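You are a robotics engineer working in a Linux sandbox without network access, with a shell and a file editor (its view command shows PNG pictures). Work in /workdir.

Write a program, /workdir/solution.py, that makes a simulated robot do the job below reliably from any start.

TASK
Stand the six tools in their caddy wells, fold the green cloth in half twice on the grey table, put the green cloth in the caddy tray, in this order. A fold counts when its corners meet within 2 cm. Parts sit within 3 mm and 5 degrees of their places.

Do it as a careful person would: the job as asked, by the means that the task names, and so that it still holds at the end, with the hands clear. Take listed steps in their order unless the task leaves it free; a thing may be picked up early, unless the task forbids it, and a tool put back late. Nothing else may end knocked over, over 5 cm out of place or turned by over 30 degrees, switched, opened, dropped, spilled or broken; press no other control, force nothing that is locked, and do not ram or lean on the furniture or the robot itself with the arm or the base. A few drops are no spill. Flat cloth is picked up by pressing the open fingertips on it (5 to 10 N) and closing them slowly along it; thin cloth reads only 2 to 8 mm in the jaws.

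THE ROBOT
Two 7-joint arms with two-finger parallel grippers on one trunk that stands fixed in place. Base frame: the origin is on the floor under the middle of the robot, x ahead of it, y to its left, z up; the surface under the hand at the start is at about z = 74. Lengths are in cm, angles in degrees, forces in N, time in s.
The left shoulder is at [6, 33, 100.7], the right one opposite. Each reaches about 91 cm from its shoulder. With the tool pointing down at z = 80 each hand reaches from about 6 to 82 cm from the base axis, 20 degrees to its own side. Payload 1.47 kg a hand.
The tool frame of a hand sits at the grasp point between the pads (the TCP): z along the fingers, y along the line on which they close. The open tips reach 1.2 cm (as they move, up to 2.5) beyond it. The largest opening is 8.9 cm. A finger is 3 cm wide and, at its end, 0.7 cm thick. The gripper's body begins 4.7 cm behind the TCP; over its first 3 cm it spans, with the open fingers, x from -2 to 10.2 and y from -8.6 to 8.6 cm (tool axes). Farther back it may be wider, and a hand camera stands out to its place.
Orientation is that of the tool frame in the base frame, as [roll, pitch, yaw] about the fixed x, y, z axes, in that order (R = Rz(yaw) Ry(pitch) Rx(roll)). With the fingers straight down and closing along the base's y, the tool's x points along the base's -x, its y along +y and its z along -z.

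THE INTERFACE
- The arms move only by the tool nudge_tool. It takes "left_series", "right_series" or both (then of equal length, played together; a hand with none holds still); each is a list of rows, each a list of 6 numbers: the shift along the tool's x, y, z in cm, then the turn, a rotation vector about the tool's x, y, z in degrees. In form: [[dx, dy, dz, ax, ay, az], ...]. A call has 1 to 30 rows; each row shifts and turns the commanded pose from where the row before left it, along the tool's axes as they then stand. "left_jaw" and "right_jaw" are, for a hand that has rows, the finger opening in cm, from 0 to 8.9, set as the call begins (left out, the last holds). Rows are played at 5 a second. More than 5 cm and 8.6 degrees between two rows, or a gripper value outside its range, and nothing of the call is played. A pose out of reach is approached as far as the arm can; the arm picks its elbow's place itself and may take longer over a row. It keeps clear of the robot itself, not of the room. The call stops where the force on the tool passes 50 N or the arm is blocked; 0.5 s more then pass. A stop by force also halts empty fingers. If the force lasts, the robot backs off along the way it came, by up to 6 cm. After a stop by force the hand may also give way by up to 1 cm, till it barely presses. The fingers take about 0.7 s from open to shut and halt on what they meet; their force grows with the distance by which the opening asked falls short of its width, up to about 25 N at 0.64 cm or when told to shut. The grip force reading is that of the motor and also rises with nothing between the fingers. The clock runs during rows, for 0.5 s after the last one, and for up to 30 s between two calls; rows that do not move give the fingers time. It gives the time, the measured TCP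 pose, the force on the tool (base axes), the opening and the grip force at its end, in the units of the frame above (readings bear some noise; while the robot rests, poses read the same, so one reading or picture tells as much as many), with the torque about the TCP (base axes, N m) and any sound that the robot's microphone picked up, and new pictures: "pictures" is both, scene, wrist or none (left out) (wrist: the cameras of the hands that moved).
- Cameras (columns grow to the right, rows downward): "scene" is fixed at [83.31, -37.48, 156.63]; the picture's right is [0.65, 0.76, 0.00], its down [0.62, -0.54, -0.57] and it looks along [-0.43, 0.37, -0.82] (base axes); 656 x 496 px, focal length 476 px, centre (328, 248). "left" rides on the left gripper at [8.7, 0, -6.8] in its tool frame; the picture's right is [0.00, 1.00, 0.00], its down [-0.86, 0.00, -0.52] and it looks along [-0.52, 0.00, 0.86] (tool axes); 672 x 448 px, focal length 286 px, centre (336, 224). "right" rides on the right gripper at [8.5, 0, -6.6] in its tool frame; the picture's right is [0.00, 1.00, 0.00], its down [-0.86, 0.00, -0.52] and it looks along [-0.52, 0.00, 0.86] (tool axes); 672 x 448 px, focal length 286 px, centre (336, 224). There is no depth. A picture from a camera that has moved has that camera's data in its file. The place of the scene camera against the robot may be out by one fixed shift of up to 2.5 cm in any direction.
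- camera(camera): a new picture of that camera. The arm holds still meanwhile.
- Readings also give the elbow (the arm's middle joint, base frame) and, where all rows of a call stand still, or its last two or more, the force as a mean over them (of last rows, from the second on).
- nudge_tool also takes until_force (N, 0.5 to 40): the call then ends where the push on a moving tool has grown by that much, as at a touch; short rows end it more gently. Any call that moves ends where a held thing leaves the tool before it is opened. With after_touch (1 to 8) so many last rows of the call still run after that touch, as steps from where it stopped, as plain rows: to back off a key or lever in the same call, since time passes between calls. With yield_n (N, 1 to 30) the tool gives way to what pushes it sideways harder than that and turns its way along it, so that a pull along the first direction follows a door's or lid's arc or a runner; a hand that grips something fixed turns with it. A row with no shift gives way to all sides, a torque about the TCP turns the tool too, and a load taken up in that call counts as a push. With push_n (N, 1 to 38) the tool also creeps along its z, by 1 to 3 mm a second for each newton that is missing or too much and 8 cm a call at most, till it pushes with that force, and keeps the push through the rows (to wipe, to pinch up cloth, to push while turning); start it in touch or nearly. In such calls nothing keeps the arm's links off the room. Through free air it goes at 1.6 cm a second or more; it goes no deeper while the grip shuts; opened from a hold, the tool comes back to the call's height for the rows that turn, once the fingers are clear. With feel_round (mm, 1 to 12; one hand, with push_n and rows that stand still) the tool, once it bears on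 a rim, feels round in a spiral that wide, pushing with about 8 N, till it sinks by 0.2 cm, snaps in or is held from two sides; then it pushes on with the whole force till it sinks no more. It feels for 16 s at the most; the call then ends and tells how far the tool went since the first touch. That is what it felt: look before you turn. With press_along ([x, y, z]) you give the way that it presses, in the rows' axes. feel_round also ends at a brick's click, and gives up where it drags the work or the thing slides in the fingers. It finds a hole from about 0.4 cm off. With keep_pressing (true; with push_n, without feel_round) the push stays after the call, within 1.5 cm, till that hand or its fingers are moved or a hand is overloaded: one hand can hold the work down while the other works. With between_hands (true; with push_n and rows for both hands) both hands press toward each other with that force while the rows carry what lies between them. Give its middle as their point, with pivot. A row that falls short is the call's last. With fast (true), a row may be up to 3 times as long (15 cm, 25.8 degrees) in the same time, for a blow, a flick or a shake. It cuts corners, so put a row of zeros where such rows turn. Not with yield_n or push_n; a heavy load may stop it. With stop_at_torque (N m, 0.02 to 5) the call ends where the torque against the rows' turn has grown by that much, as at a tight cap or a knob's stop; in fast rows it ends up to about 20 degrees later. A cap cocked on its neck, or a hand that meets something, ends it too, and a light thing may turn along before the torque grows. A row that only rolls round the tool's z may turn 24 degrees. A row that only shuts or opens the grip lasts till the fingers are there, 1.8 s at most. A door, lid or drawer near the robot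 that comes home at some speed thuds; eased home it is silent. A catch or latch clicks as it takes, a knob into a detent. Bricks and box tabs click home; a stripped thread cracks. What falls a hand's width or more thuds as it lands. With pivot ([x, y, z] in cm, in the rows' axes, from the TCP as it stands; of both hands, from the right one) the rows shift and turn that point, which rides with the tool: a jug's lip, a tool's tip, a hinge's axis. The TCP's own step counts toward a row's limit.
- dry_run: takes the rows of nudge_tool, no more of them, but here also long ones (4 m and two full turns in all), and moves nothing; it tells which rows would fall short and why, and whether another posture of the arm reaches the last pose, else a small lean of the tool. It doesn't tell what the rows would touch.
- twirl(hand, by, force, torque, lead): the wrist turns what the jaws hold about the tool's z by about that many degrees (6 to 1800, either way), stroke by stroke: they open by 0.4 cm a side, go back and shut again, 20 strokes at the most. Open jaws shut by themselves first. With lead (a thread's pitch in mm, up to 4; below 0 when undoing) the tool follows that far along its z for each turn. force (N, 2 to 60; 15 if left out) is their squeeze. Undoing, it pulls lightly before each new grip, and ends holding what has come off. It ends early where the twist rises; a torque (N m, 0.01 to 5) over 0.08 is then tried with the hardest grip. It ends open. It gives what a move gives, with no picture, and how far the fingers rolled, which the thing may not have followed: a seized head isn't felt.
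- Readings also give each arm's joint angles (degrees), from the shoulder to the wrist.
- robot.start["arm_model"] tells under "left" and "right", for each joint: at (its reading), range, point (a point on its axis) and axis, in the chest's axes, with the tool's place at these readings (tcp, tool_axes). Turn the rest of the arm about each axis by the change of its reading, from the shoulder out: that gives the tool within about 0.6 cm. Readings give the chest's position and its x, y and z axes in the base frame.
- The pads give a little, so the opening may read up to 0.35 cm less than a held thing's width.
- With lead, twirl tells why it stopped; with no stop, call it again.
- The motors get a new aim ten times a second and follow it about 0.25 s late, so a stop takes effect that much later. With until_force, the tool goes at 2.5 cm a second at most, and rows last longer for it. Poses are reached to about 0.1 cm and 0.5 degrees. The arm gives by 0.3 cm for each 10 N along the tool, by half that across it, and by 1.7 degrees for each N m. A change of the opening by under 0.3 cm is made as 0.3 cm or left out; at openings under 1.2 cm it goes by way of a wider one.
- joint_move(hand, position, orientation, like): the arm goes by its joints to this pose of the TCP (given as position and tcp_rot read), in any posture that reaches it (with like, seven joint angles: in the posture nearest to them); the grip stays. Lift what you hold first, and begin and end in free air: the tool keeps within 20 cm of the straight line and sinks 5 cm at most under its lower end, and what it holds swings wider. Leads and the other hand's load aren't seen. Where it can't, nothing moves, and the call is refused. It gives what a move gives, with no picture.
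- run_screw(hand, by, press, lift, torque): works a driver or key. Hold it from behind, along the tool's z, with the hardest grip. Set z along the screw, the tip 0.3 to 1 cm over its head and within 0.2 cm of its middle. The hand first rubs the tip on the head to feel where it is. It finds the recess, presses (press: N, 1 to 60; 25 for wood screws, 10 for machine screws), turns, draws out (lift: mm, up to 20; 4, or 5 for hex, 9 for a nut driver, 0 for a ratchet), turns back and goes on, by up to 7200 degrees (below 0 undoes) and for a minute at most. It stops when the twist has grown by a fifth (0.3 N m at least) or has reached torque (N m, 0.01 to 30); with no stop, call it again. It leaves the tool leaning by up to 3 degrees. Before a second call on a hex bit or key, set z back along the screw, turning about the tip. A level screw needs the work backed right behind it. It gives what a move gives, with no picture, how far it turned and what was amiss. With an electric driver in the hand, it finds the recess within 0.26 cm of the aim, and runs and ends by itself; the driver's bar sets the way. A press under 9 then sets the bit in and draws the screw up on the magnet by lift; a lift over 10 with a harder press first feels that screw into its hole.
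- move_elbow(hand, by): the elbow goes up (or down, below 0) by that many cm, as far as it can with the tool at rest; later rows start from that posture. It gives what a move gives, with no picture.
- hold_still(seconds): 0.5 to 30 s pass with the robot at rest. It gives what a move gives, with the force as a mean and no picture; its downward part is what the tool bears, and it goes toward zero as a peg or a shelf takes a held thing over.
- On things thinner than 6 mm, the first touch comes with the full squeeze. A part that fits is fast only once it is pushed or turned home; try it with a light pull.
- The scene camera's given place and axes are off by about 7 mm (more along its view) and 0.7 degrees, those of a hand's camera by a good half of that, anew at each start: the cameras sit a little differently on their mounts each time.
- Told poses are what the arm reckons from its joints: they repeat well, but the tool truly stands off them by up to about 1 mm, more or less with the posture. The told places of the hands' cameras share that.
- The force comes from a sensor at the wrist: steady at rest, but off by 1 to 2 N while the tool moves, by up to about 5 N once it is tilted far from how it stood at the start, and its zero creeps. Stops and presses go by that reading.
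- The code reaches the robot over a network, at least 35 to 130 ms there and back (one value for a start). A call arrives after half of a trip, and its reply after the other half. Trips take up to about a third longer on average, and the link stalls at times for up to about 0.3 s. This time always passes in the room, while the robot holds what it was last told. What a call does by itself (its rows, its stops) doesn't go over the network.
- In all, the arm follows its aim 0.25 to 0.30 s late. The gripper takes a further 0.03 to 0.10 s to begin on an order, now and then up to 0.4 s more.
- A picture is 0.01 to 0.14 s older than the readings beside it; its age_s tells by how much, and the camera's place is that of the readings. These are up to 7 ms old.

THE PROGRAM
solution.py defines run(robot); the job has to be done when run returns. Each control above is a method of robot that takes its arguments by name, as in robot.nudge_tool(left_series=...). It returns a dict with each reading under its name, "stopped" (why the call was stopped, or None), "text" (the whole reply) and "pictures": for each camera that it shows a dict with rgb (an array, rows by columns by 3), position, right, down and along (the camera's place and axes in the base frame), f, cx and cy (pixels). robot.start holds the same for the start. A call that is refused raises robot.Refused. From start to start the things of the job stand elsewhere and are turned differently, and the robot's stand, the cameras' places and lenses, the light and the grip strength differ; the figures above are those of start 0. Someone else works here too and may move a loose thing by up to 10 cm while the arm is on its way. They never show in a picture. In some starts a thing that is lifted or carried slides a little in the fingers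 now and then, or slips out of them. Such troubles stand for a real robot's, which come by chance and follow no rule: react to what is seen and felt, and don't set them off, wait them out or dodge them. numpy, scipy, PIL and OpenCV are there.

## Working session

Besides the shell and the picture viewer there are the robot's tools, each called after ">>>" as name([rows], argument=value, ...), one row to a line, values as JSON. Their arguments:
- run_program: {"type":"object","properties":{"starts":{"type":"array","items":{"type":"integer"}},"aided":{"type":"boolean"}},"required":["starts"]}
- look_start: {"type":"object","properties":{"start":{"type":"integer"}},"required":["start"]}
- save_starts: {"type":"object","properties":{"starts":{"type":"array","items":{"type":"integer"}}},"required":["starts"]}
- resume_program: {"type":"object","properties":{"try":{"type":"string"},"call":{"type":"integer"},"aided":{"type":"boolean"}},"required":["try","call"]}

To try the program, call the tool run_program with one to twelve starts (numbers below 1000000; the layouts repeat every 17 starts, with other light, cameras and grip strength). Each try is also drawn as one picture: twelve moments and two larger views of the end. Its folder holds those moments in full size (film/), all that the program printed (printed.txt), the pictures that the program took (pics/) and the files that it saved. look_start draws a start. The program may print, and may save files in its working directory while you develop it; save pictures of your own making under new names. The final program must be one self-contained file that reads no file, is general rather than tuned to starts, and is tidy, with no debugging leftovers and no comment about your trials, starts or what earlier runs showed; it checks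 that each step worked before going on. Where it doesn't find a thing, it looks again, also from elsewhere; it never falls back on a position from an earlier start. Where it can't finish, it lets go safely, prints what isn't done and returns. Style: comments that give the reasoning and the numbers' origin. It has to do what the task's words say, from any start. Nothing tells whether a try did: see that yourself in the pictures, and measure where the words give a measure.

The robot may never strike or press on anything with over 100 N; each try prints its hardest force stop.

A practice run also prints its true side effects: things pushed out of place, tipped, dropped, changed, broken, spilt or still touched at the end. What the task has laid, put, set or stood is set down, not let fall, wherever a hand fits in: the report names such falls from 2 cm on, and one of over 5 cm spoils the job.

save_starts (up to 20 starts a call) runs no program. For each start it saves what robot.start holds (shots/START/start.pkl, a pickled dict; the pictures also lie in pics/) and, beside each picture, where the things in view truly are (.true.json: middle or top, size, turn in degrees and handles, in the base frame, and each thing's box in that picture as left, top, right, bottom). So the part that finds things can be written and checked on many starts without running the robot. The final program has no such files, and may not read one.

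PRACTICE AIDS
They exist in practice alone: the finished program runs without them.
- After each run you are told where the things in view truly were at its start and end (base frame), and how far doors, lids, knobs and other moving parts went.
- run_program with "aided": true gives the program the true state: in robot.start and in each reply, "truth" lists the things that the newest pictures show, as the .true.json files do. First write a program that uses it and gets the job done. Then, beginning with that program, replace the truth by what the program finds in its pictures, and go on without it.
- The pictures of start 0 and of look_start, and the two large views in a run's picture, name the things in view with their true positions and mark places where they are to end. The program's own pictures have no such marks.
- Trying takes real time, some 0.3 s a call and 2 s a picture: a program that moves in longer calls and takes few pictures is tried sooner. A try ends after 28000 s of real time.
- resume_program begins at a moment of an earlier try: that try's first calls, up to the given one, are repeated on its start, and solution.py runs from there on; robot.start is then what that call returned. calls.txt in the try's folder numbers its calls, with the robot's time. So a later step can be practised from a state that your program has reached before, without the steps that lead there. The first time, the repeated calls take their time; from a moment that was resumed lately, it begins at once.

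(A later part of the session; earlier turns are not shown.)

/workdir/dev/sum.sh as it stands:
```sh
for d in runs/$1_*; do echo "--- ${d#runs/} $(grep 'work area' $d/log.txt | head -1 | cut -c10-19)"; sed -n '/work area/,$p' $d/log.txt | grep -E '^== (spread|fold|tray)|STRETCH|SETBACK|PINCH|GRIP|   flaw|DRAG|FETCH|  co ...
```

```bash
cd /workdir && grep -n -B12 -A8 -m1 "doesn't get there" runs/025_start1/log.txt | cut -c1-330; echo ------; grep -n -B8 -A5 -m1 "doesn't get there" runs/025_start9/log.txt | cut -c1-330
```

```text
290-  #114 nudge w527 t291.4   | l [46.86, -24.89, 109.06, 0.12, 13.06, -18.06] 17 F[0.0, -0.7, -0.3] g0.25 22.9 j7 -118.3 | r [47.2, -45.09, 108.93, -180.2, 0.0, 0.2] 17 F[0.1, -0.1, 0.3] g0.25 23.6 j7 -17.4
291-  #115 nudge w533 t293.1 until_force=1.5 TOUCH | r [47.13, -46.44, 108.96, -180.2, 0.0, 0.3] 30 F[0.2, 1.2, 0.4] g0.25 22.7 j7 -19.0
292-STRETCH 20.890936906745264 0.25 0.25 -1 side
293-  #116 nudge w542 t295.4   | l [58.49, -24.91, 105.45, -0.17, 21.58, -23.71] 8 F[-0.3, -0.8, -0.4] g0.25 23.3 j7 -124.5 | r [58.45, -45.79, 105.44, -180.2, 0.1, -0.4] 8 F[0.2, -0.2, 0.2] g0.25 23.1 j7 -11.9
294-  #117 nudge w565 t300.1   | l [24.9, -24.97, 74.86, 0.3, -0.2, -0.0] 20 F[0.0, -0.5, -0.1] g0.25 22.9 j7 -95.3 | r [24.82, -45.75, 74.91, -180.3, -0.1, 0.3] 20 F[0.3, -0.3, 0.3] g0.25 22.6 j7 -32.0
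295-  #118 nudge w572 t301.5 until_force=1.5 TOUCH | l [24.9, -25.07, 74.11, 0.3, -0.3, -0.0] 4 F[-0.2, -0.5, -0.1] g0.25 22.9 j7 -95.1 | r [24.84, -45.78, 74.15, -180.3, -0.2, 0.2] 4 F[0.1, -0.5, 1.3] g0.25 22.7 j7 -32.0
296-  #119 nudge w575 t302.4 push_n=3  | l [24.92, -25.1, 74.06, 0.3, -0.3, -0.0] 1 F[-0.3, -0.2, 0.7] g0.25 23.0 j7 -95.0 | r [24.86, -45.78, 74.14, -180.3, -0.1, 0.2] 1 F[-0.2, -0.1, 2.3] g0.25 22.4 j7 -32.0
297-  #120 nudge w579 t303.4 push_n=3 left_jaw=3.2 right_jaw=3.2  | l [24.89, -25.0, 74.06, 0.3, -0.2, -0.1] 1 F[0.3, -0.7, 1.5] g3.2 0.0 j7 -95.0 | r [24.85, -45.76, 74.14, -180.3, -0.1, 0.2] 1 F[1.0, -0.1, 2.7] g3.2 0.1 j7 -31.9
298-  #121 nudge w585 t305.1 push_n=2  | l [23.9, -22.57, 74.07, 0.2, -0.2, -0.2] 5 F[0.2, -2.2, 2.3] g3.24 0.1 j7 -94.1 | r [23.82, -48.22, 74.14, -180.3, -0.2, 0.4] 5 F[0.7, 1.5, 2.1] g3.24 0.2 j7 -36.9
299-  #122 nudge w589 t306.4   | l [23.94, -22.51, 78.02, 0.3, -0.3, -0.1] 3 F[-0.4, -0.2, -0.3] g3.24 0.1 j7 -95.4 | r [23.84, -48.26, 78.1, -180.3, -0.1, 0.2] 3 F[0.4, -0.4, 0.2] g3.24 0.1 j7 -36.5
300-  #123 nudge w591 t307.6   | l [23.93, -22.52, 84.81, 0.3, -0.3, -0.1] 15 F[-0.4, -0.3, -0.2] g3.24 0.0 j7 -97.3
301-      > left hand out of reach, approached as far as the arm can: row 3 (row 3: the arm would meet the other arm; short by 3.1 cm and 0.0 degrees)
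302:SETBACK the left arm doesn't get there
303-  #124 nudge w592 t308.5   | l [23.9, -22.52, 84.76, 0.3, -0.3, -0.1] 14 F[-0.5, -0.3, 0.0] g3.24 0.0 j7 -97.3
304-      > left hand out of reach, approached as far as the arm can: row 1 (row 1: the arm would meet the other arm; short by 1.9 cm and 0.0 degrees)
305-SETBACK the left arm doesn't get there
306-  #125 nudge w593 t309.3   | l [23.9, -22.52, 84.76, 0.3, -0.3, -0.1] 14 F[-0.3, -0.3, -0.3] g3.24 0.1 j7 -97.3
307-      > left hand out of reach, approached as far as the arm can: row 1 (row 1: the arm would meet the other arm; short by 1.9 cm and 0.0 degrees)
308-SETBACK the left arm doesn't get there
309-  #126 nudge w594 t310.1   | l [23.9, -22.52, 84.77, 0.3, -0.3, -0.1] 14 F[-0.3, -0.2, -0.2] g3.24 0.0 j7 -97.3
310-      > left hand out of reach, approached as far as the arm can: row 1 (row 1: the arm would meet the other arm; short by 1.9 cm and 0.0 degrees)
------
483-  #231 nudge w1526 t591.3   | l [25.12, -26.28, 74.61, -0.1, 0.3, -0.1] 20 F[0.3, -0.4, 1.4] g0.36 4.8 j7 -94.6 | r [24.97, -46.27, 74.62, -182.2, -0.01, -0.3] 20 F[0.3, 0.2, 0.1] g0.25 23.5 j7 -18.7
484-  #232 nudge w1530 t592.5 until_force=1.5 TOUCH | l [25.08, -26.33, 74.39, -0.1, 0.1, -0.0] 3 F[-0.1, 0.0, 0.6] g0.36 5.5 j7 -94.7 | r [24.96, -46.27, 74.3, -182.2, -0.01, -0.3] 3 F[-0.2, 0.0, -0.2] g0.25 24.3 j7 -18.6
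485-  #233 nudge w1533 t593.3 push_n=3  | l [25.11, -26.35, 74.35, -0.1, 0.2, -0.1] 1 F[-0.3, -0.1, 1.5] g0.36 5.7 j7 -94.6 | r [24.98, -46.28, 74.23, -182.2, -0.01, -0.3] 1 F[-0.2, 0.0, 0.3] g0.25 24.1 j7 -18.7
486-  #234 nudge w1536 t594.6 push_n=3 left_jaw=3.2 right_jaw=3.2  | l [25.11, -26.35, 74.35, -0.1, 0.2, -0.1] 1 F[-0.3, -0.2, 0.4] g3.16 0.1 j7 -94.6 | r [24.98, -46.28, 74.23, -182.2, -0.01, -0.3] 1 F[-0.2, 0.1, 0.1] g3.25 0.3 j7 -18.7
487-  #235 nudge w1541 t596.2 push_n=2  | l [24.14, -23.9, 74.25, -0.1, 0.3, -0.2] 5 F[0.6, -1.4, 2.6] g3.16 0.0 j7 -93.5 | r [23.98, -48.77, 74.15, -182.2, -0.01, -0.2] 5 F[-0.1, 1.9, 3.5] g3.25 0.6 j7 -24.0
488-  #236 nudge w1543 t597.5   | l [24.09, -23.76, 78.12, -0.0, 0.2, -0.1] 3 F[-0.2, 0.3, 0.5] g3.16 0.0 j7 -94.6 | r [23.95, -48.79, 78.16, -182.2, 0.08, -0.4] 3 F[-0.1, -0.3, 0.0] g3.25 0.0 j7 -23.7
489-  #237 nudge w1545 t598.7   | l [24.1, -23.8, 85.76, -0.1, 0.2, -0.1] 15 F[0.2, -0.6, 0.5] g3.16 0.0 j7 -96.7
490-      > left hand out of reach, approached as far as the arm can: row 3 (row 3: the arm would meet the other arm; short by 2.2 cm and 0.0 degrees)
491:SETBACK the left arm doesn't get there
492-  #238 nudge w1546 t599.5   | l [24.1, -23.82, 85.72, -0.1, 0.2, -0.1] 13 F[0.2, -0.3, 0.7] g3.16 0.1 j7 -96.7
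493-      > left hand out of reach, approached as far as the arm can: row 1 (row 1: the arm would meet the other arm; short by 2.0 cm and 0.0 degrees)
494-SETBACK the left arm doesn't get there
495-  #239 nudge w1546 t600.4   | l [24.09, -23.82, 85.72, -0.1, 0.2, -0.1] 13 F[0.2, -0.3, 0.5] g3.16 0.0 j7 -96.7
496-      > left hand out of reach, approached as far as the arm can: row 1 (row 1: the arm would meet the other arm; short by 2.0 cm and 0.0 degrees)
```

```bash
cd /workdir && cat src/view.py src/caddy.py; grep -h calibrated runs/025_*/log.txt | awk '{print $2,$(NF-1),$NF}' | paste - - 
```

```text
# ---------------------------------------------------------------------------
# Pictures
# ---------------------------------------------------------------------------

TABLE = 74.0  # the level of the grey table's top


def on_level(xy, z):
    xy = np.asarray(xy, float)
    return np.concatenate([xy, np.full(xy.shape[:-1] + (1,), z)], axis=-1)


def sample(image, pixels):
    """The image's values at (column, row) places of any shape."""
    flat = np.clip(pixels.reshape(-1, 2), -2, 4000).astype(np.float32)
    padded = np.zeros((-len(flat) % 1024 + len(flat), 2), np.float32)
    padded[:len(flat)] = flat
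    values = cv2.remap(image, padded.reshape(-1, 1024, 2), None, cv2.INTER_LINEAR, borderMode=cv2.BORDER_REPLICATE)
    return values.reshape(-1, *image.shape[2:])[:len(flat)].reshape(pixels.shape[:-1] + image.shape[2:])


class View:
    """One picture of a hand camera, balanced so that the grey table reads about (1, 1, 1)."""

    def __init__(self, picture, mount=np.zeros(6)):
        self.told_origin = np.array(picture["position"], float)
        self.told_axes = np.column_stack([picture["right"], picture["down"], picture["along"]])
        self.set_mount(mount)
        self.focal = picture["f"]
        self.centre = np.array([picture["cx"], picture["cy"]]) - 0.5
        rgb = picture["rgb"].astype(np.float32)
        self.size = np.array(rgb.shape[1::-1])

        # The greys ahead of the robot's own dark base (x > 25) are the table's and the caddy's.
        some = rgb[::4, ::4]
        ahead = self.on_plane(4 * np.indices(some.shape[:2])[::-1].transpose(1, 2, 0), TABLE)[..., 0] > 25
        grey = some[ahead & (np.ptp(some, axis=2) < 0.32 * some.max(axis=2)) & (some.max(axis=2) > 45)]
        if len(grey) < 100:
            grey = np.full((1, 3), 140.0)
        self.rgb = rgb / np.float32(np.median(grey / grey[:, 1:2], axis=0) * np.percentile(grey[:, 1], 80))
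        self.shade = cv2.GaussianBlur(np.log(self.rgb.mean(axis=2) + 0.08), (0, 0), 0.7)
        self.maps = {}
        self.clear = np.ones(rgb.shape[:2], np.float32)  # 0 where the hand's own fingers are

    def hide_fingers(self, tips, tool_axes, opening):
        for box, side in itertools.product(hand_boxes(opening)[:3], (1, -1)):
            corners = np.array(list(itertools.product(*box.T))) * (1, side, 1) + (0, -0.1 * side, 0.1)
            outline = np.clip(self.pixels(tips + corners @ tool_axes.T), -3000, 3000)
            cv2.fillConvexPoly(self.clear, cv2.convexHull(outline.astype(np.int32)), 0.0)

    def set_mount(self, mount):
        """Correct the camera's told place by a shift (cm) and a turn (degrees) in its own axes."""
        self.origin = self.told_origin + self.told_axes @ mount[:3]
        self.axes = self.told_axes @ Rotation.from_rotvec(mount[3:], degrees=True).as_matrix()

    def pixels(self, points):
        local = (np.asarray(points) - self.origin) @ self.axes
        return self.centre + self.focal * local[..., :2] / np.maximum(local[..., 2:], 1e-3)

    def on_plane(self, pixels, z):
        """Where the pixels' rays meet the level z, as x, y."""
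        flat = (np.asarray(pixels, float) - self.centre) / self.focal
        rays = flat @ self.axes[:, :2].T + self.axes[:, 2]
        return self.origin[:2] + rays[..., :2] * (z - self.origin[2]) / np.minimum(rays[..., 2:], -1e-3)

    def inside(self, pixels, margin=2):
        return np.all((pixels >= margin) & (pixels <= self.size - 1 - margin), axis=-1)


def strongest_step(image, pixels, normals, within):
    """Where the image rises most steeply along each normal, `within` pixels either way, and how steeply."""
    offsets = np.arange(-within - 0.5, within + 0.75, 0.5)
    line = sample(image, pixels[:, None] + offsets[:, None] * normals[:, None])
    slope = line[:, 2:] - line[:, :-2]
    peak = np.clip(np.argmax(slope, axis=1), 1, slope.shape[1] - 2)
    before, at, after = (slope[np.arange(len(peak)), peak + k] for k in (-1, 0, 1))
    fine = np.clip((before - after) / np.minimum(2 * (before - 2 * at + after), -1e-6), -1, 1)
    found = pixels + (offsets[peak + 1] + 0.5 * fine)[:, None] * normals
    return found, np.where((at >= before) & (at >= after), at, 0.0)


class Table:
    """The grey table's near and left edges, which run along the base's axes, from all views so far."""

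    def __init__(self):
        self.xs, self.ys = np.arange(10, 60, 0.5), np.arange(-50, 55, 0.5)
        self.cells = np.stack(np.meshgrid(self.xs, self.ys, indexing="ij"), axis=-1)
        self.seen, self.grey = np.zeros((2,) + self.cells.shape[:2])
        self.near = self.left = None

    def add(self, view, caddy):
        pixels = view.pixels(on_level(self.cells, TABLE))
        rgb = sample(cv2.blur(view.rgb, (3, 3)), pixels)
        bright = rgb.max(axis=2)
        # The caddy and the cloth hide the table; the floor and the bench are wood, the robot's base is dark.
        seen = view.inside(pixels) & (sample(view.clear, pixels) > 0.5) & (caddy.outside(self.cells) > 1.5)
        seen &= rgb[..., 1] < 1.15 * rgb[..., ::2].max(axis=2)
        self.seen += seen
        self.grey += seen & (np.ptp(rgb, axis=2) < 0.17 * bright) & (bright > 0.6)
        # Each edge is where it parts the grey cells from the others best.
        surplus = np.sign(2 * self.grey - self.seen)
        self.left = self.ys[np.argmax(np.cumsum(surplus[self.xs > 28].sum(axis=0)))]
        self.near = self.xs[np.argmin(np.cumsum(surplus[:, self.ys < self.left].sum(axis=1)))] + 0.5

    def inside(self, xy):
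        """How far the points lie inside these two edges."""
        xy = np.asarray(xy, float)
        return np.minimum(xy[..., 0] - self.near, self.left - xy[..., 1])


# ---------------------------------------------------------------------------
# Seeing the caddy
#
# Its own frame: the origin in its middle, the first axis across it and the
# second from the tray toward the wells. Its sizes are measured in close views.
# ---------------------------------------------------------------------------

RIM = TABLE + 2.4    # the top of the tray's walls and of the block of wells
FLOOR = TABLE + 0.4  # the floor of the tray and of the wells
HALF_WIDTH, HALF_LENGTH = 10.3, 15.3
TRAY_MIDDLE, TRAY_HALF = (0.0, -5.0), 9.9
# Middle and radius of each well, from the narrowest to the widest.
WELLS = [(-6.42, 7.2, 0.91), (-0.41, 7.2, 1.11), (6.01, 7.2, 1.38),
         (-6.42, 12.2, 1.62), (-0.41, 12.2, 2.12), (6.01, 12.2, 2.52)]
WELL_POINTS = 30


def caddy_edges():
    """Points on the caddy's edges, and the way from the dark to the light side at each."""
    ring = towards(np.arange(WELL_POINTS) * 360 / WELL_POINTS).T
    # What shows of a well is the lower edge of its chamfer, 0.2 cm down.
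    points = [on_level((u, w) + radius * ring, RIM - 0.2) for u, w, radius in WELLS]
    normals = [ring] * len(WELLS)
    for normal in towards(np.arange(0, 360, 90)).T:
        out, half = (abs(v) @ (HALF_WIDTH, HALF_LENGTH) for v in (normal, across(normal)))
        along = np.arange(1.2 - half, half - 1.2, 0.5)
        points.append(on_level(out * normal + along[:, None] * across(normal), RIM))
        normals.append(np.tile(normal, (len(along), 1)))
    return np.vstack(points), np.vstack(normals)


EDGE_POINTS, EDGE_NORMALS = caddy_edges()


class Caddy:
    def __init__(self, place):
        self.place = np.array(place, float)  # x, y, yaw
        self.middle, self.yaw = self.place[:2], self.place[2]
        self.axes = np.array([towards(self.yaw), towards(self.yaw + 90)])

    def to_base(self, local):
        return self.middle + np.asarray(local, float) @ self.axes

    def to_own(self, xy):
        return (np.asarray(xy, float) - self.middle) @ self.axes.T

    def well(self, index):
        return self.to_base(WELLS[index][:2])

    def corners(self):
        return self.to_base(np.array([(1, 1), (-1, 1), (-1, -1), (1, -1)]) * (HALF_WIDTH, HALF_LENGTH))

    def outside(self, xy):
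        """How far the points lie outside the caddy (below 0: over it)."""
        over = np.abs(self.to_own(xy)) - (HALF_WIDTH, HALF_LENGTH)
        return np.linalg.norm(np.maximum(over, 0), axis=-1) + np.minimum(over.max(axis=-1), 0)

    def sunk(self, xy):
        """How deep a thing that stands at that place is in a well."""
        return RIM - FLOOR if any(dist(xy[:2], self.well(k)) < 0.5 for k in range(len(WELLS))) else 0.0

    def level(self, xy):
        """The height of what a thing stands on at that place."""
        if self.outside(xy) > 0:
            return TABLE
        return FLOOR if self.to_own(xy)[1] < TRAY_MIDDLE[1] + TRAY_HALF else RIM - self.sunk(xy)

    def edges(self):
        return np.c_[self.to_base(EDGE_POINTS[:, :2]), EDGE_POINTS[:, 2]], EDGE_NORMALS @ self.axes


def spot_caddy(view, near=None):
    """The caddy's rough place in a view, by sliding its edges over the view as seen from above."""
    cell = 0.3
    centre, half, yaws = ((44.0, 5.0), 48, np.arange(0, 360, 3)) if near is None else (
        near.middle, 22, near.yaw + np.arange(-3, 3.1, 1.5))
    steps = np.arange(-half, half, cell)
    grid = np.stack(np.meshgrid(centre[0] + steps, centre[1] + steps, indexing="ij"), axis=-1)
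    pixels = view.pixels(on_level(grid, RIM))
    slopes = np.array(np.gradient(cv2.GaussianBlur(sample(view.shade, pixels), (0, 0), 0.8)))
    slopes *= view.inside(pixels) / (np.hypot(*slopes) + 0.04)
    best, reach = (0.0, None), int(19 / cell)
    for yaw in yaws:
        points, normals = Caddy((0, 0, yaw)).edges()
        cells = tuple(np.round(points[:, :2].T / cell).astype(int) + reach)
        score = 0.0
        for slope, part in zip(slopes, normals.T):
            kernel = np.zeros((2 * reach + 1,) * 2, np.float32)
            np.add.at(kernel, cells, part / len(points))
            score = score + cv2.filter2D(slope.astype(np.float32), -1, kernel, borderType=cv2.BORDER_CONSTANT)
        if near is not None:
            score[np.linalg.norm(grid - centre, axis=-1) > 3] = 0
        if score.max() > best[0]:
            best = score.max(), Caddy((*grid.reshape(-1, 2)[score.argmax()], yaw))
    return best


def edge_score(view, caddy):
    """The share of the caddy's edges in the view at which the picture goes from dark to light."""
    points, normals = caddy.edges()
    inner, outer = (view.pixels(points + on_level(way * normals, 0.0)) for way in (-0.25, 0.25))
    shown = view.inside(outer) & (sample(view.clear, outer) > 0.5)
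    return np.sum((sample(view.shade, outer) - sample(view.shade, inner))[shown] > 0.08) / max(shown.sum(), 60)


def measure_edges(view, caddy, within):
    """The caddy's edge points that the view shows: which, where and their normals in the picture."""
    points, normals = caddy.edges()
    pixels = view.pixels(points)
    along = view.pixels(points + 0.05 * on_level(across(normals.T).T, 0.0)) - pixels
    sideways = across(along.T).T / (np.linalg.norm(along, axis=1, keepdims=True) + 1e-9)
    found, step = strongest_step(view.shade, pixels, sideways, within)
    # Seen from an edge's dark side, a well shows its wall and the outline hides its own.
    to_camera = view.origin - points
    shown = (to_camera[:, :2] * normals).sum(axis=1) < -0.04 * to_camera[:, 2]
    good = shown & view.inside(pixels, 6) & (sample(view.clear, pixels) > 0.5) & (step > 0.05)
    return good, found[good], sideways[good]


def fit_caddy(views, edges, caddy, mount, leeway):
    """The caddy's place and the camera's mount that explain the edges best, and the share of edges that fit."""
    def misses(guess):
        points = Caddy(guess[:3]).edges()[0]
        errors = [(guess[3:] - mount) / leeway]
        for view, (which, found, sideways) in zip(views, edges):
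            view.set_mount(guess[3:])
            errors.append(((view.pixels(points[which]) - found) * sideways).sum(axis=1))
        return np.concatenate(errors)

    fit = least_squares(misses, np.r_[caddy.place, mount], loss="soft_l1", f_scale=0.3, max_nfev=30)
    errors = misses(fit.x)[6:]
    return Caddy(fit.x[:3]), fit.x[3:], np.sum(np.abs(errors) < 0.6) / max(len(errors), 60)


def trace_caddy(view, caddy, mount, leeway):
    """Draw the caddy onto its edges in one view, ever more closely."""
    trial = mount
    for within in (5, 3, 2):
        view.set_mount(trial)
        edges = measure_edges(view, caddy, within)
        caddy, trial, share = fit_caddy([view], [edges], caddy, mount, leeway)
    view.set_mount(mount)
    return caddy, edges, share


def well_middle(view, caddy, index):
    """The middle of an empty well by its own rim, which is surer there than the fit of the whole caddy."""
    which, found, sideways = measure_edges(view, caddy, 3)
    own = np.flatnonzero(which) // WELL_POINTS == index
    points = caddy.edges()[0][which][own]

    def misses(shift):
        return np.r_[((view.pixels(points + on_level(shift, 0.0)) - found[own]) * sideways[own]).sum(axis=1), shift / 0.2]

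    return caddy.well(index) + least_squares(misses, np.zeros(2), loss="soft_l1", f_scale=0.3).x
right 24.5 28.0	left 24.0 28.5
right 18.5 18.5	left 18.5 19.0
right 19.0 24.0	left 18.5 24.0
right 24.0 23.5	left 24.0 23.5
right 19.0 34.0	left 19.0 34.0
right 19.0 24.0	left 19.0 24.0
right 19.0 23.5	left 19.0 23.5
right 24.0 13.0	left 24.0 13.5
right 19.0 24.0	left 18.5 24.0
right 24.0 24.0	left 24.0 24.0
right 19.0 0.0	left 18.5 0.0
right 19.0 19.0	left 19.0 19.0
```

```bash
cd /workdir && cat src/tool_see.py; cat dev/lib.py dev/show.py; python3 dev/show.py 3 0.6 '025_start8:2,4,5,6,7,10'
```

```text
# ---------------------------------------------------------------------------
# Seeing the tools
# ---------------------------------------------------------------------------

UP = np.array([0.0, 0.0, 1.0])


class Tool:
    """A round tool, known by its colour and its profile (both measured in close views).

    `profile` lists (height, radius, whether the piece from there up has the
    tool's colour); `hue` and `spread` are in degrees; `vivid` is the colour's
    saturation; `usual` is the likeness that a clear view of it gives; `grip`
    is how far above the foot the fingertips take it.
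    """

    def __init__(self, name, well, hue, spread, vivid, usual, grip, profile):
        self.name, self.well, self.usual, self.grip = name, well, usual, grip
        self.hue, self.spread, self.vivid = hue, spread, vivid
        self.heights, self.radii, self.coloured = np.array(profile, float).T
        self.radius, self.length = self.radii.max(), self.heights[-1]
        self.foot, self.axis = None, UP
        self.sunk = 0.0  # how much of it a well hides

    def standing(self):
        return self.axis[2] > 0.9

    def balls(self, foot=None, axis=None):
        """Balls (x, y, z, radius) that fill the tool's outline: a row of rings of small ones."""
        foot, axis = (self.foot, self.axis) if foot is None else (foot, axis)
        heights = np.linspace(0.2, self.length - 0.2, int(self.length / 0.6))
        points = self.rings(foot, axis, heights, np.interp(heights, self.heights, self.radii) - 0.2, 30)
        return np.c_[points.reshape(-1, 3), np.full(points.size // 3, 0.25)]

    @staticmethod
    def rings(foot, axis, heights, radii, step):
        side = unit(np.cross(axis, (0.6, 0.8, 0.0) if abs(axis[2]) > 0.7 else UP))
        ring = towards(np.arange(0, 360, step)).T @ np.array([side, np.cross(axis, side)])
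        return foot + heights[:, None, None] * axis + radii[:, None, None] * ring

    def colour_map(self, view):
        """1 where a pixel has the tool's colour and 0 where not."""
        if self.name not in view.maps:
            hue, saturation, value = cv2.split(cv2.cvtColor(view.rgb, cv2.COLOR_RGB2HSV))
            vivid = saturation * value / (value + 0.05) / self.vivid
            vivid = np.clip(np.minimum(1.6 * vivid - 0.4, 7 - 4 * vivid), 0, 1)
            near = np.clip(3 - 2 * np.abs(wrap(hue - self.hue)) / self.spread, 0, 1)
            view.maps[self.name] = cv2.GaussianBlur(vivid * near, (0, 0), 0.8)
        return view.maps[self.name]

    def draw(self, view, foot, axis, corner, size, sunk):
        """The tool's coloured pieces as the view would show them, in a window of the picture."""
        rings = self.rings(foot, axis, np.maximum(self.heights, sunk), self.radii, 12)
        # Drawn three times as fine, with four more bits for the corners' places.
        pixels = np.clip((view.pixels(rings) - corner + 1 / 3) * 48, -1e6, 1e6).astype(np.int32)
        canvas = np.zeros((3 * size[1], 3 * size[0]), np.uint8)
        level = (view.origin - foot) @ axis
        for k in np.argsort(-np.abs(self.heights[1:] + self.heights[:-1] - 2 * level)):
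            if self.heights[k + 1] > sunk:
                hull = cv2.convexHull(pixels[k:k + 2].reshape(-1, 2))
                cv2.fillConvexPoly(canvas, hull, 255 * int(self.coloured[k]), 8, 4)
        return cv2.resize(canvas, tuple(size), interpolation=cv2.INTER_AREA).astype(np.float32) / 255

    def blot(self, view, mask):
        """Set the mask to 0 where the view shows this tool."""
        rings = self.rings(self.foot, self.axis, np.maximum(self.heights, self.sunk), self.radii + 0.15, 20)
        pixels = np.clip(view.pixels(rings), -3000, 3000).astype(np.int32)
        for k in range(len(pixels) - 1):
            cv2.fillConvexPoly(mask, cv2.convexHull(pixels[k:k + 2].reshape(-1, 2)), 0.0)


def the_tools():
    """The six tools, those of the wells' far row first: so each can be carried low to its well."""
    return [
        Tool("putty pot", 5, 41, 9, 0.7, 0.95, 2.9, [(0, 2.4, 1), (4.0, 2.4, 1), (4.0, 2.5, 1), (5.0, 2.5, 1)]),
        Tool("screen spray", 3, 165, 24, 0.45, 0.86, 4.4,
             [(0, 1.5, 0), (2.8, 1.5, 1), (6.2, 1.5, 0), (7.0, 1.5, 0), (7.6, 0.92, 1), (10.2, 0.92, 1)]),
        Tool("air blower", 4, 219, 15, 0.62, 0.93, 4.1,
             [(0, 1.7, 1), (0.7, 2.0, 1), (4.6, 2.0, 1), (5.9, 1.6, 1), (6.8, 0.65, 0), (10.8, 0.22, 0)]),
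        Tool("lens fluid bottle", 0, 21, 11, 0.55, 0.7, 2.7,
             [(0, 0.75, 1), (2.3, 0.8, 0), (3.6, 0.8, 1), (3.9, 0.8, 1), (4.3, 0.56, 0), (4.9, 0.56, 0),
              (6.1, 0.35, 0)]),
        Tool("red lens brush", 1, 2, 7, 0.56, 0.85, 3.4,
             [(0, 0.92, 1), (5.5, 1.0, 1), (5.6, 0.82, 1), (6.2, 0.82, 0), (8.2, 1.0, 0), (8.9, 0.7, 0)]),
        Tool("swab tube", 2, 344, 11, 0.38, 0.8, 4.6, [(0, 1.28, 1), (7.2, 1.28, 0), (8.2, 1.3, 0)])]


class Match:
    """One tool against its colour in some views, leaving out the fingers and the other tools."""

    def __init__(self, tool, views, others=()):
        self.tool, self.views = tool, views
        self.masks = [view.clear.copy() for view in views]
        for other in others:
            for view, mask in zip(views, self.masks):
                other.blot(view, mask)

    def likeness_near(self, foot, axis, sunk=0.0):
        """A function that tells the likeness (1 at best) for poses within about 1 cm of this one."""
        tool, windows = self.tool, []
        ends = foot + np.outer((0, tool.length), axis)
        box = (ends[:, None] + (tool.radius + 1) * np.vstack([np.eye(3), -np.eye(3)])).reshape(-1, 3)
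        for view, mask in zip(self.views, self.masks):
            corner = np.clip(view.pixels(box).min(axis=0), 0, view.size).astype(int)
            end = np.clip(view.pixels(box).max(axis=0), 0, view.size).astype(int)
            if min(end - corner) > 4:
                window = slice(corner[1], end[1]), slice(corner[0], end[0])
                windows.append((view, corner, end - corner, mask[window], (tool.colour_map(view) * mask)[window]))

        def likeness(foot, axis):
            both, either = 0.0, 20.0  # a few pixels alone are no match
            for view, corner, size, mask, colour in windows:
                drawn = tool.draw(view, foot, axis, corner, size, sunk)
                both += 2 * float((drawn * colour).sum())
                either += float((drawn * mask).sum() + colour.sum())
            return both / either
        return likeness

    def likeness(self, foot, axis, sunk=0.0):
        return self.likeness_near(foot, axis, sunk)(foot, axis)

    def adjust(self, foot, axis, shifts, turns=(), step=0.3, sunk=0.0):
        """Shift the tool along `shifts` and turn it about `turns` till it fits best: likeness, foot, axis."""
        likeness, half = self.likeness_near(foot, axis, sunk), self.tool.length / 2
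        basis = np.array([np.r_[v, 0, 0, 0] for v in shifts] + [np.r_[0, 0, 0, v] for v in turns], float)

        def moved(amounts):
            change = amounts @ basis
            turned = Rotation.from_rotvec(change[3:] / half).apply(axis)
            return foot + change[:3] + (axis - turned) * half, turned

        start = np.zeros(len(basis))
        options = {"initial_simplex": np.vstack([start, step * np.eye(len(basis))]), "xatol": 0.01, "fatol": 1e-3,
                   "maxfev": 60 * len(basis)}
        fit = minimize(lambda amounts: -likeness(*moved(amounts)), start, method="Nelder-Mead", options=options)
        return (-fit.fun, *moved(fit.x))

    def upright(self, xy, caddy, step=0.3):
        """The best fit of the tool standing near xy."""
        level = caddy.level(xy)
        return self.adjust(on_level(xy, level), UP, np.eye(3)[:2], step=step, sunk=caddy.sunk(xy))

    def lying(self, foot, axis, step=0.3):
        return self.adjust(foot, axis, np.eye(3), (UP, unit(np.cross(UP, axis))), step)

    def spots(self, view, mask):
        """The pixels where the tool's colour stands out most from what is round it."""
        colour = self.tool.colour_map(view) * mask
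        width = view.focal * self.tool.radius / (view.origin[2] - RIM)
        response = cv2.GaussianBlur(colour, (0, 0), 0.6 * width) - cv2.GaussianBlur(colour, (0, 0), 2.5 * width)
        peaks = np.argwhere((response == ndimage.maximum_filter(response, int(2 * width) + 1)) & (response > 0.05))
        return peaks[np.argsort(-response[tuple(peaks.T)])[:4], ::-1]

    def search(self, caddy, table, reach):
        """The best fit on the table within `reach` of the caddy, standing or lying."""
        tool, upright, flat = self.tool, [], []
        marks = np.arange(0.5, tool.length, 1.0)
        marks = marks[tool.coloured[np.searchsorted(tool.heights, marks) - 1] > 0]
        for view, mask in zip(self.views, self.masks):
            places = view.on_plane(4 * np.indices(view.size // 4).transpose(2, 1, 0) + 1.5, TABLE)
            region = np.float32((table.inside(places) > 1) & (caddy.outside(places) < reach))
            for pixel in self.spots(view, mask * cv2.resize(region, tuple(view.size))):
                level = caddy.level(view.on_plane(pixel, RIM))
                upright += [(on_level(view.on_plane(pixel, level + mark), level), UP) for mark in marks]
                middle = on_level(view.on_plane(pixel, level + tool.radius), level + tool.radius)
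                flat += [(middle - np.median(marks) * axis, axis)
                         for axis in on_level(towards(np.arange(0, 360, 20)).T, 0.0)]
        fits = []
        for foot, _ in sorted(upright, key=lambda guess: self.likeness(*guess))[-3:]:
            fits.append(self.upright(self.upright(foot[:2], caddy, step=0.6)[1][:2], caddy))
        if max((fit[0] for fit in fits), default=0.0) < tool.usual - 0.1:
            for foot, axis in sorted(flat, key=lambda guess: self.likeness(*guess))[-4:]:
                likeness, foot, axis = self.lying(*self.lying(foot, axis, step=1.0)[1:])
                # With three more ways to fit, a lying pose has to do a little better.
                if axis[2] < 0.9 and TABLE < foot[2] + axis[2] * tool.length / 2 < RIM + 6:
                    fits.append((likeness - 0.04, foot, axis))
        return max((fit for fit in fits if table.inside(fit[1]) > 0), key=lambda fit: fit[0], default=(0.0, None, UP))
import sys, glob, json, pickle, time
sys.path.insert(0,'dev')
from show import load, grid
def src(*names): return ''.join(open(f'/workdir/src/{n}.py').read() for n in names)
def truth(d,name):
    for t in d.get('truth') or []:
        if t['name']==name: return t
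import re, numpy as np
def mount_of(run,hand='right'):
    m=np.zeros(6)
    for l in open(run+'/log.txt'):
        if l.startswith('calibrated '+hand): m=np.array(re.findall(r'\[([^\]]*)\]',l)[1].split(),float)
    return m
def pose_at(run,n,h):
    for l in open(run+'/log.txt'):
        if l.startswith('  #%d '%n): return np.array(eval(re.search(r'\| %s (\[[^\]]*\])'%h,l).group(1)))
import sys, pickle, glob, cv2, numpy as np
def load(f):
    d=pickle.load(open(f,'rb'))
    for p in d['pictures'].values():
        if p['rgb'].ndim==1: p['rgb']=np.ascontiguousarray(cv2.imdecode(p['rgb'],1)[...,::-1])
    return d
def grid(ims,cols,scale,out):
    h=max(i.shape[0] for i in ims); w=max(i.shape[1] for i in ims)
    rows=(len(ims)+cols-1)//cols
    S=np.zeros((rows*h,cols*w,3),np.uint8)
    for k,i in enumerate(ims): S[k//cols*h:k//cols*h+i.shape[0],k%cols*w:k%cols*w+i.shape[1]]=i
    cv2.imwrite(out,cv2.resize(S,None,fx=scale,fy=scale,interpolation=cv2.INTER_AREA if scale<1 else cv2.INTER_CUBIC))
if __name__=='__main__':
    # show.py cols scale run[:n,n,..[:cams]] ...
    cols,scale=int(sys.argv[1]),float(sys.argv[2]); ims=[]
    for a in sys.argv[3:]:
        parts=a.split(':')+['','']
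        run=glob.glob('runs/'+parts[0])[0]
        fs=sorted(glob.glob(run+'/r[0-9]*.pkl'))
        if parts[1]:
            sel=set()
            for t in parts[1].split(','):
                lo,_,hi=t.partition('-'); sel|=set(range(int(lo),int(hi or lo)+1))
            fs=[f for f in fs if int(f[-7:-4]) in sel]
        for f in fs:
            for c,p in load(f)['pictures'].items():
                if parts[2] and c[0] not in parts[2]: continue
                i=np.ascontiguousarray(p['rgb'][:448,:,::-1]); cv2.putText(i,run.split('/')[-1]+' '+f[-7:-4]+c[0],(5,24),0,0.8,(0,255,255),2); ims.append(i)
    grid(ims,cols,scale,'viz/a.png'); print(len(ims))
6
```

View /workdir/viz/a.png

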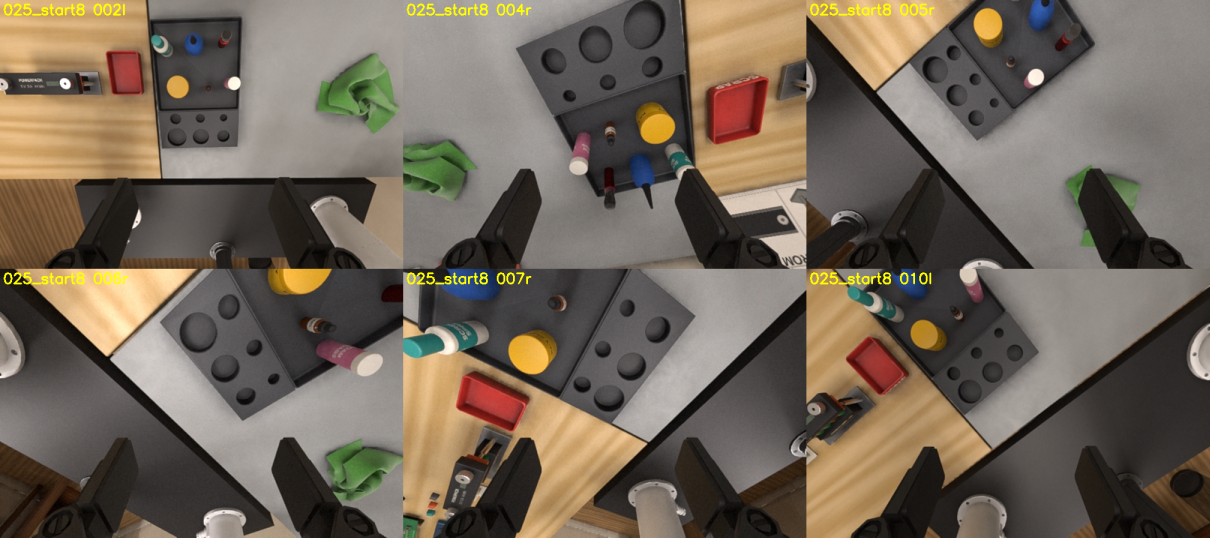

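```bash
cd /workdir && bash dev/sum.sh 025 | cut -c1-420 | sed -n '1,200p' | grep -v '^ a[0-9]*#[0-9]* SB:the left' | head -120
```

```text
--- 025_start0  28.0 -11
 a259#85 lA3.6 rC2.8 [0.2 0.27] (39 tips w-1) 
 a522#103 lA4.5 rB2.4 [0.3 0.27] (22 side w1) 
 a965#121  flaw [31.6 31.4 31.3 30.9 ] [0.2 0.4 1.0 0.2 ] 0.9 lD3.3 rC4.4 [0.2 0.15] [0.2 ] (21 side w-1) 
 a991#146  flaw [31.7 31.1 32.1 31.76] [0.2 0.4 1.1 0.24] 1.1 lA4.4 rD4.0 [0.2 0.27] (21 side w-1) 
 a958#164  flaw [29.8 31.7 31.3 29.99] [0.0 1.2 0.3 1.48] 1.3 lB1.1 rC5.7 [0.2 0.32] (21 side w1) 
 a933#182 lA3.5 rD1.9 [0.2 0.15] [0.2 ] (21 side w-1) 
 a978#207  flaw [31.9 30.9 31.4 30.52] [0.4 1.1 0.2 0.67] 1.5 [0.2 0.27] 
 == fold1 502 [16.0 31.6 0.49] MEET [1.5,3.1,27.6,29.1,30.1,31.5] [43.1 1.87] 221 [[-6.3,13.1,1.2],[-7.2,-14.5,0.3],[-7.9,15.6,0.3],[-7.7,-15.9,0.1]] [0.9 ] 
 == fold2 300 [22.5 16.3 3.38] MEET [3.4,11.1,11.3,13.8,14.1,14.2] [47.7 2.12] 234 [[-3.1,-2.8,0.7],[2.6,9.7,0.2],[-0.5,8.2,0.1],[-11.6,8.4,0.1]] 
 a302#235 lA4.3 [0.6 0.24] (26 tips w1) 
 a648#252 lD2.6 rC5.3 [0.4 0.24] (21 side w-1) 
 a974#270  flaw [30.4 31.0 31.8 30.84] [1.5 0.1 1.2 0.22] 1.5 lA5.5 rB1.2 [0.2 0.44] (21 side w1) 
--- 025_start1  25 -19.71
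 a186#83 lA2.7L8 rC3.7 [0.1 0.68] [0.3 ] (23 tips w1) 
 a866#106 lA4.2 rB3.8 [0.2 0.25] (21 side w-1) SB:the left arm doesn't get there SB:the left arm doesn't get there SB:the left arm doesn't get there SB:the left arm doesn't get there SB:the left arm doesn't get there SB:the left arm doesn't get there SB:the left arm doesn't get there SB:the left arm doesn't get there SB:the left arm doesn't get there SB:the left arm doesn't get there 
--- 025_start10  25 -11
 a206#85 lA3.4 rC5.3 [0.0 0.2] [0.3 ] (21 tips w1) 
 a624#108 lB3.7 rC4.3 [0.2 0.26] (21 side w-1) 
 a970#126  flaw [31.2 30.4 31.0 29.24] [1.0 0.0 1.1 0.26] 0.9 lA5.2 rD0.8 [0.3 0.4] (23 side w1) 
 a978#144  flaw [31.7 29.4 31.6 30.94] [1.0 0.0 0.9 0.42] 1.1 lB3.3 rC4.4 [0.2 0.0] [0.2 ] (21 side w-1) 
 a979#169  flaw [31.5 30.6 31.7 29.69] [1.4 0.3 0.6 0.32] 1.3 lA5.2 rD1.6 [0.2 0.23] (21 side w1) 
 a975#187  flaw [31.8 29.2 31.7 31.2 ] [1.1 0.1 1.0 0.47] 1.5 lB2.8 rC4.6 [0.3 0.26] (20 side w-1) 
 a988#205  flaw [31.9 30.7 31.9 30.02] [0.5 0.2 1.3 0.05] 1.7 lA5.0 rD1.5 [0.2 0.33] (21 side w1) 
 a968#223  flaw [32.0 28.4 31.5 31.46] [0.6 0.2 1.3 0.4 ] 1.9 lB3.5 rC4.2 [0.2 0.17] [0.2 ] (20 side w-1) 
 a977#248  flaw [32.0 30.9 31.5 29.32] [0.9 0.4 1.3 0.17] 2.1 lA3.9 rB2.9 [0.2 0.0] [0.9 ] (21 side w-1) 
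 a965#273 lD1.6 rA5.3 [0.2 0.23] (21 side w-1) 
 a996#291  flaw [31.8 30.7 31.7 31.68] [1.0 0.1 0.7 0.78] 2.3 [0.0 0.23] [0.2 ] 
 == fold1 502 [16.1 31.7 0.53] MEET [1.9,1.9,29.7,30.3,30.9,31.4] [33.3 -9.58] 311 [[-6.5,14.9,1.6],[-6.0,-14.8,0.7],[-7.6,15.5,0.2],[-7.4,-15.9,0.1]] [0.9 ] 
--- 025_start12  28.0 -15.
 a204#84 lA2.7L6 rC3.1 [0.0 0.27] [0.0 ] SB:the fingers missed the cloth 
 a237#102 lB4.0 rC3.3 [0.6 0.84] (25 tips w1) 
 a610#119 lA1.5L4 rB3.1 [0.2 0.24] (25 tips w1) 
 a643#136 lD2.7 rC3.8 [0.2 0.24] (21 side w-1) 
 a989#154  flaw [30.7 30.8 31.7 31.69] [1.1 0.3 0.0 0.35] 0.9 lA4.4L2 rB4.1 [0.2 0.24] (21 side w1) 
 a958#172  flaw [30.6 30.0 31.8 31.24] [0.8 0.0 0.3 0.32] 1.1 lD2.8 rC4.6 [0.2 0.24] (20 side w-1) 
 a990#190  flaw [31.1 30.7 32.3 31.86] [1.0 0.1 0.2 0.32] 1.3 lA4.7L6 rB3.5 [0.3 0.45] (20 side w1) 
 a960#208  flaw [31.5 27.8 32.1 31.29] [0.6 0.3 0.2 0.45] 1.5 lD3.5 rC4.2 [0.2 0.24] (20 side w-1) 
 a995#226  flaw [31.7 31.0 32.1 31.61] [1.0 0.7 0.3 0.2 ] 1.7 [0.2 0.24] 
 == fold1 502 [15.9 31.8 0.76] MEET [0.7,0.7,30.6,30.8,30.8,31.0] [ -4.8 -37.08] 240 [[-7.1,-14.9,1.4],[-6.6,-15.1,0.9],[-7.7,15.7,0.8],[-7.7,15.9,0.1]] [0.9 ] 
 == fold2 320 [24.5 16.3 4.87] MEET [5.2,9.3,12.7,13.0,14.9,17.7] [ -5.2 -40.48] 253 [[0.6,9.2,1.3],[-13.2,-1.9,1.0],[-2.2,5.0,0.1],[1.6,-3.5,0.1]] 
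 a321#254 lD2.8 [0.2 0.39] (27 tips w1) 
--- 025_start15  25 -11
 a263#84 lB5.0 rC3.1 [0.3 0.25] (33 tips w-1) 
 a609#102 lA4.9 rB3.5 [0.1 0.28] [0.2 ] (21 side w1) 
 a925#127 lA4.4 rD4.1 [0.3 0.28] (21 side w-1) 
 a985#145  flaw [31.9 31.5 31.7 29.75] [0.3 2.0 0.1 0.74] 0.9 lB3.3 rA3.6 [0.2 0.25] (20 side w-1) 
 a996#163  flaw [31.2 31.6 31.5 31.62] [1.6 0.2 1.2 0.45] 1.1 lC5.3 rD2.3 [0.2 0.15] [0.4 ] (21 side w1) 
 a996#188  flaw [31.5 31.7 32.0 31.52] [1.8 0.2 1.0 0.43] 1.3 lC4.3 rD3.1 [0.3 0.33] (21 side w1) 
 a993#206  flaw [31.5 31.7 32. 31.47] [1.6 0.2 1.9 0.46] 1.5 lC3.4 rD3.3 [0.3 0.28] (20 side w1) 
 a992#224  flaw [31.5 31.3 31.5 31.67] [1.7 0.3 1.6 0.52] 1.7 lC3.4L2 rD3.4 [0.2 0.25] (20 side w1) 
 a979#242  flaw [31.6 29.8 30.5 31.74] [1.9 0.3 0.7 0.42] 1.9 lB3.0 rA3.5 [0.3 0.4] (20 side w-1) 
 a991#260  flaw [31.6 30.8 32.1 31.76] [1.7 0.3 1.5 0.4 ] 2.1 lC3.5 rD3.1 [0.2 0.25] (21 side w1) 
 a993#278  flaw [31.6 31.6 31.9 31.29] [1.6 0.2 1.8 0.46] 2.3 lB2.8 rA3.3 [0.2 0.2] (20 side w-1) 
 a990#296  flaw [31.3 31.5 31.6 31.49] [1.8 0.2 1.8 0.48] 2.5 [0.2 0.2] 
--- 025_start2  25 -11
 a238#83 lA3.6 rC3.1 [0.2 0.81] (34 tips w-1) 
 a572#101 lA5.2 rB1.2 [0.3 0.29] (21 side w1) 
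 a945#119  flaw [30.9 28.0 31.2 30.5 ] [0.2 0.3 1.1 0.08] 0.9 lD3.9 rC4.2 [0.2 0.36] (21 side w-1) 
 a987#137  flaw [31.6 30.6 31.7 31.37] [0.2 0.2 1.1 0.19] 1.1 lA3.9 rD4.2 [0.3 0.23] (21 side w-1) 
 a979#155  flaw [31.7 31.5 30.4 32.02] [0.3 1.1 0.3 2.29] 1.3 lB1.3 rC5.2 [0.2 0.23] (21 side w1) 
 a987#173  flaw [31.8 31.9 31.9 31.41] [0.4 1.2 0.6 2.23] 1.5 lA3.5 rD2.7 [0.2 0.29] (20 side w-1) 
 a992#191  flaw [32.0 31.7 31.3 31.59] [0.3 1.2 0.6 1.78] 1.7 lB2.9 rC4.1 [0.3 0.31] (21 side w1) 
 a980#209  flaw [32.0 29.9 31.8 31.39] [0.4 1.2 0.2 1.94] 1.9 lB1.6 rC3.5 [0.2 0.16] [0.2 ] (21 side w1) 
 a963#234  flaw [32.0 29.3 31.5 31.11] [0.4 1.2 1.1 1.9 ] 2.1 lB2.8 rA4.4 [0.2 0.57] (20 side w-1) 
 a956#252 lC3.7 rD3.0 [0.2 0.44] (20 side w1) 
 a978#270  flaw [32.0 31.7 30.6 31.08] [0.8 0.5 1.8 0.53] 2.3 lB3.3 rA3.9 [0.2 0.39] (20 side w-1) 
 a960#288 lC5.4 rB1.8 [0.4 0.29] (21 side w-1) 
--- 025_start3  25 -11
 a242#83 lB3.0 rC3.0 [0.7 0.28] (28 tips w1) 
 a652#100 lA2.9 rB3.1 [0.6 0.24] (23 tips w1) 
 a791#117 lD4.6 rC1.6 [0.4 0.28] (21 side w-1) 
 a954#135 lA1.0 rB3.2 [0.4 0.48] (21 side w1) 
 a947#153 lD4.8 rC1.5 [0.2 0.28] (21 side w-1) 
 a950#171 lA0.1 rB2.7 [0.4 0.32] (21 side w1) 
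 a958#189 lA0.7L2 rB3.2 [0.3 0.28] (21 side w1) 
 a966#207 lA0.8L2 rB3.3 [0.3 0.41] (21 side w1) 
 a958#225 lA0.7L2 rB3.2 [0.2 0.36] (21 side w1) 
 a962#243 lD4.9 rC1.6 [0.2 0.24] (21 side w-1) 
 a879#261 lA0.7 rB3.0 [0.4 0.41] (21 side w1) 
 a960#279  DRAG [ 0. 28.5] 
--- 025_start4  28.0 -23.
 a206#85 lB3.8 rC3.5 [0.6 0.21] (22 tips w1) 
 a691#102 lA2.8 rC3.4 [0.8 0.27] (35 tips w-1) 
 a619#119 lA1.0 rD3.6 [0.2 0.36] (21 side w1) 
 a875#137 lB2.3 rC5.4 [0.2 0.27] (21 side w-1) 
 a967#155  flaw [31.3 31. 30.4 31.61] [0.1 0.9 0.8 1.06] 0.9 lB4.5 rC3.2 [0.2 0.32] (21 side w-1) 
 a972#173  flaw [31.0 30.9 30.7 31.16] [0.0 1.0 1.2 0.4 ] 1.1 lB4.4 rC3.4 [0.2 0.36] (21 side w-1) 
 a973#191  flaw [30.9 31.1 30.6 31.3 ] [0.2 1.0 1.3 0.21] 1.3 lB4.2 rC3.9 [0.2 0.32] (21 side w-1) 
 a971#209  flaw [31.0 31.0 30.4 31.24] [0.1 1.0 1.4 0.14] 1.5 lB4.2 rC4.0 [0.2 0.36] (21 side w-1) 
 a976#227  flaw [31.5 31.1 30.4 31.24] [0.2 1.0 1.4 0.06] 1.7 lB4.3 rC3.9 [0.2 0.27] (21 side w-1) 
 a976#245  flaw [31.3 30.8 30.4 31.29] [0.2 1.0 1.6 0.03] 1.9 lB4.2 rC4.0 [0.3 0.23] (21 side w-1) 
 a975#263  flaw [31.3 31. 30.6 31.24] [0.3 1.0 1.6 0.06] 2.1 lB4.2 rC4.0 [0.3 0.23] (21 side w-1) 
 a980#281  flaw [31.6 31.1 30.5 31.34] [0.2 1.1 1.6 0.06] 2.3 [0.2 0.0] [0.2 ] 
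--- 025_start5  25 -12.26
 a231#82 lA4.8 rC2.8 [0.2 0.28] (38 tips w-1) 
 a515#100 lA4.4 rB3.1 [0.2 0.28] (21 side w1) 
 a957#118  flaw [31.6 30.4 31.6 30.68] [0.6 0.3 1.2 0.17] 0.9 lD3.3 rC4.1 [0.2 0.24] (21 side w-1) 
 a972#136  flaw [31.5 30.3 32.3 30.48] [1.1 0.3 1.4 0.32] 1.1 lA3.6 rB3.4 [0.2 0.28] (21 side w1) 
 a967#154  flaw [31.7 30.5 32.2 30.11] [1.0 0.2 1.7 0.49] 1.3 lA5.2 rD2.6 [0.2 0.0] [0.2 ] (21 side w-1) 
 a984#179  flaw [31.3 32.0 31.3 31.3 ] [0.4 1.5 0.3 1.67] 1.5 lB1.6 rC5.4 [0.3 0.28] (21 side w1) 
 a973#197  flaw [30.2 29.9 31.7 31.14] [0.3 0.4 0.0 1.72] 1.7 lB3.7 rA3.7 [0.2 0.24] (20 side w-1) 
 a896#215 lC3.7 rD2.8 [0.2 0.24] (20 side w1) 
 a952#233 lB1.8 rA2.8 [0.4 0.28] (21 side w-1) 
 a920#251  flaw [29.1 30.5 30.7 27.67] [0.1 0.6 1.4 0.09] 1.9 lB1.1 rA3.3 [0.5 0.16] [0.2 ] (20 side w-1) 
 a896#276 lC0.5 rB2.6 [0.3 0.2] (21 side w-1) 
 a905#294 lD2.9 rA3.1 [0.2 0.56] (21 side w1) 
--- 025_start6  28.0 -11.
 a227#84 lA3.4 rC2.9 [0.0 0.29] [0.2 ] (33 tips w-1) 
 a569#110 lA4.3 rB3.7 [0.3 0.25] (21 side w1) 
 a973#128  flaw [31.2 31.8 31.3 31. ] [0.2 0.4 2.0 0.1 ] 0.9 lD3.4 rC4.3 [0.2 0.25] (21 side w-1) 
 a988#146  flaw [31.7 31.8 31.5 31.91] [0.4 0.4 2.0 0.26] 1.1 lA4.4 rD4.1 [0.3 0.25] (21 side w-1) 
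 a978#164  flaw [30.6 31.7 32.1 32.21] [0.4 1.9 0.2 2.26] 1.3 lB3.3 rC3.5 [0.2 0.29] (20 side w1) 
 a973#182  flaw [30.3 30.7 32.1 31.88] [0.3 1.8 0.2 2.25] 1.5 lA3.2 rD3.0 [0.1 0.29] [0.2 ] (21 side w-1) 
 a951#207  flaw [31.1 31.6 31.7 32.27] [0.3 1.9 1.3 2.2 ] 1.7 lB2.3 rC2.7 [0.4 0.25] (20 side w1) 
 a980#225  flaw [30.7 31.1 32.1 31.71] [0.5 1.9 0.2 2.11] 1.9 lA3.3 rD2.8 [0.2 0.25] (20 side w-1) 
 a926#243 lB3.7 rA3.0 [0.2 0.25] (21 side w-1) 
 a968#261  flaw [30.9 31.6 31.4 31.09] [2.1 0.5 2.0 0.46] 2.1 lC3.2 rD3.0 [0.2 0.61] (20 side w1) 
 a978#279  flaw [31.4 32.1 31.0 31.49] [2.2 0.4 1.9 0.48] 2.3 lB3.8 rA2.6 [0.2 0.36] (21 side w-1) 
 a954#297 lC3.5 rD2.8 [0.3 0.32] (20 side w1) 
```

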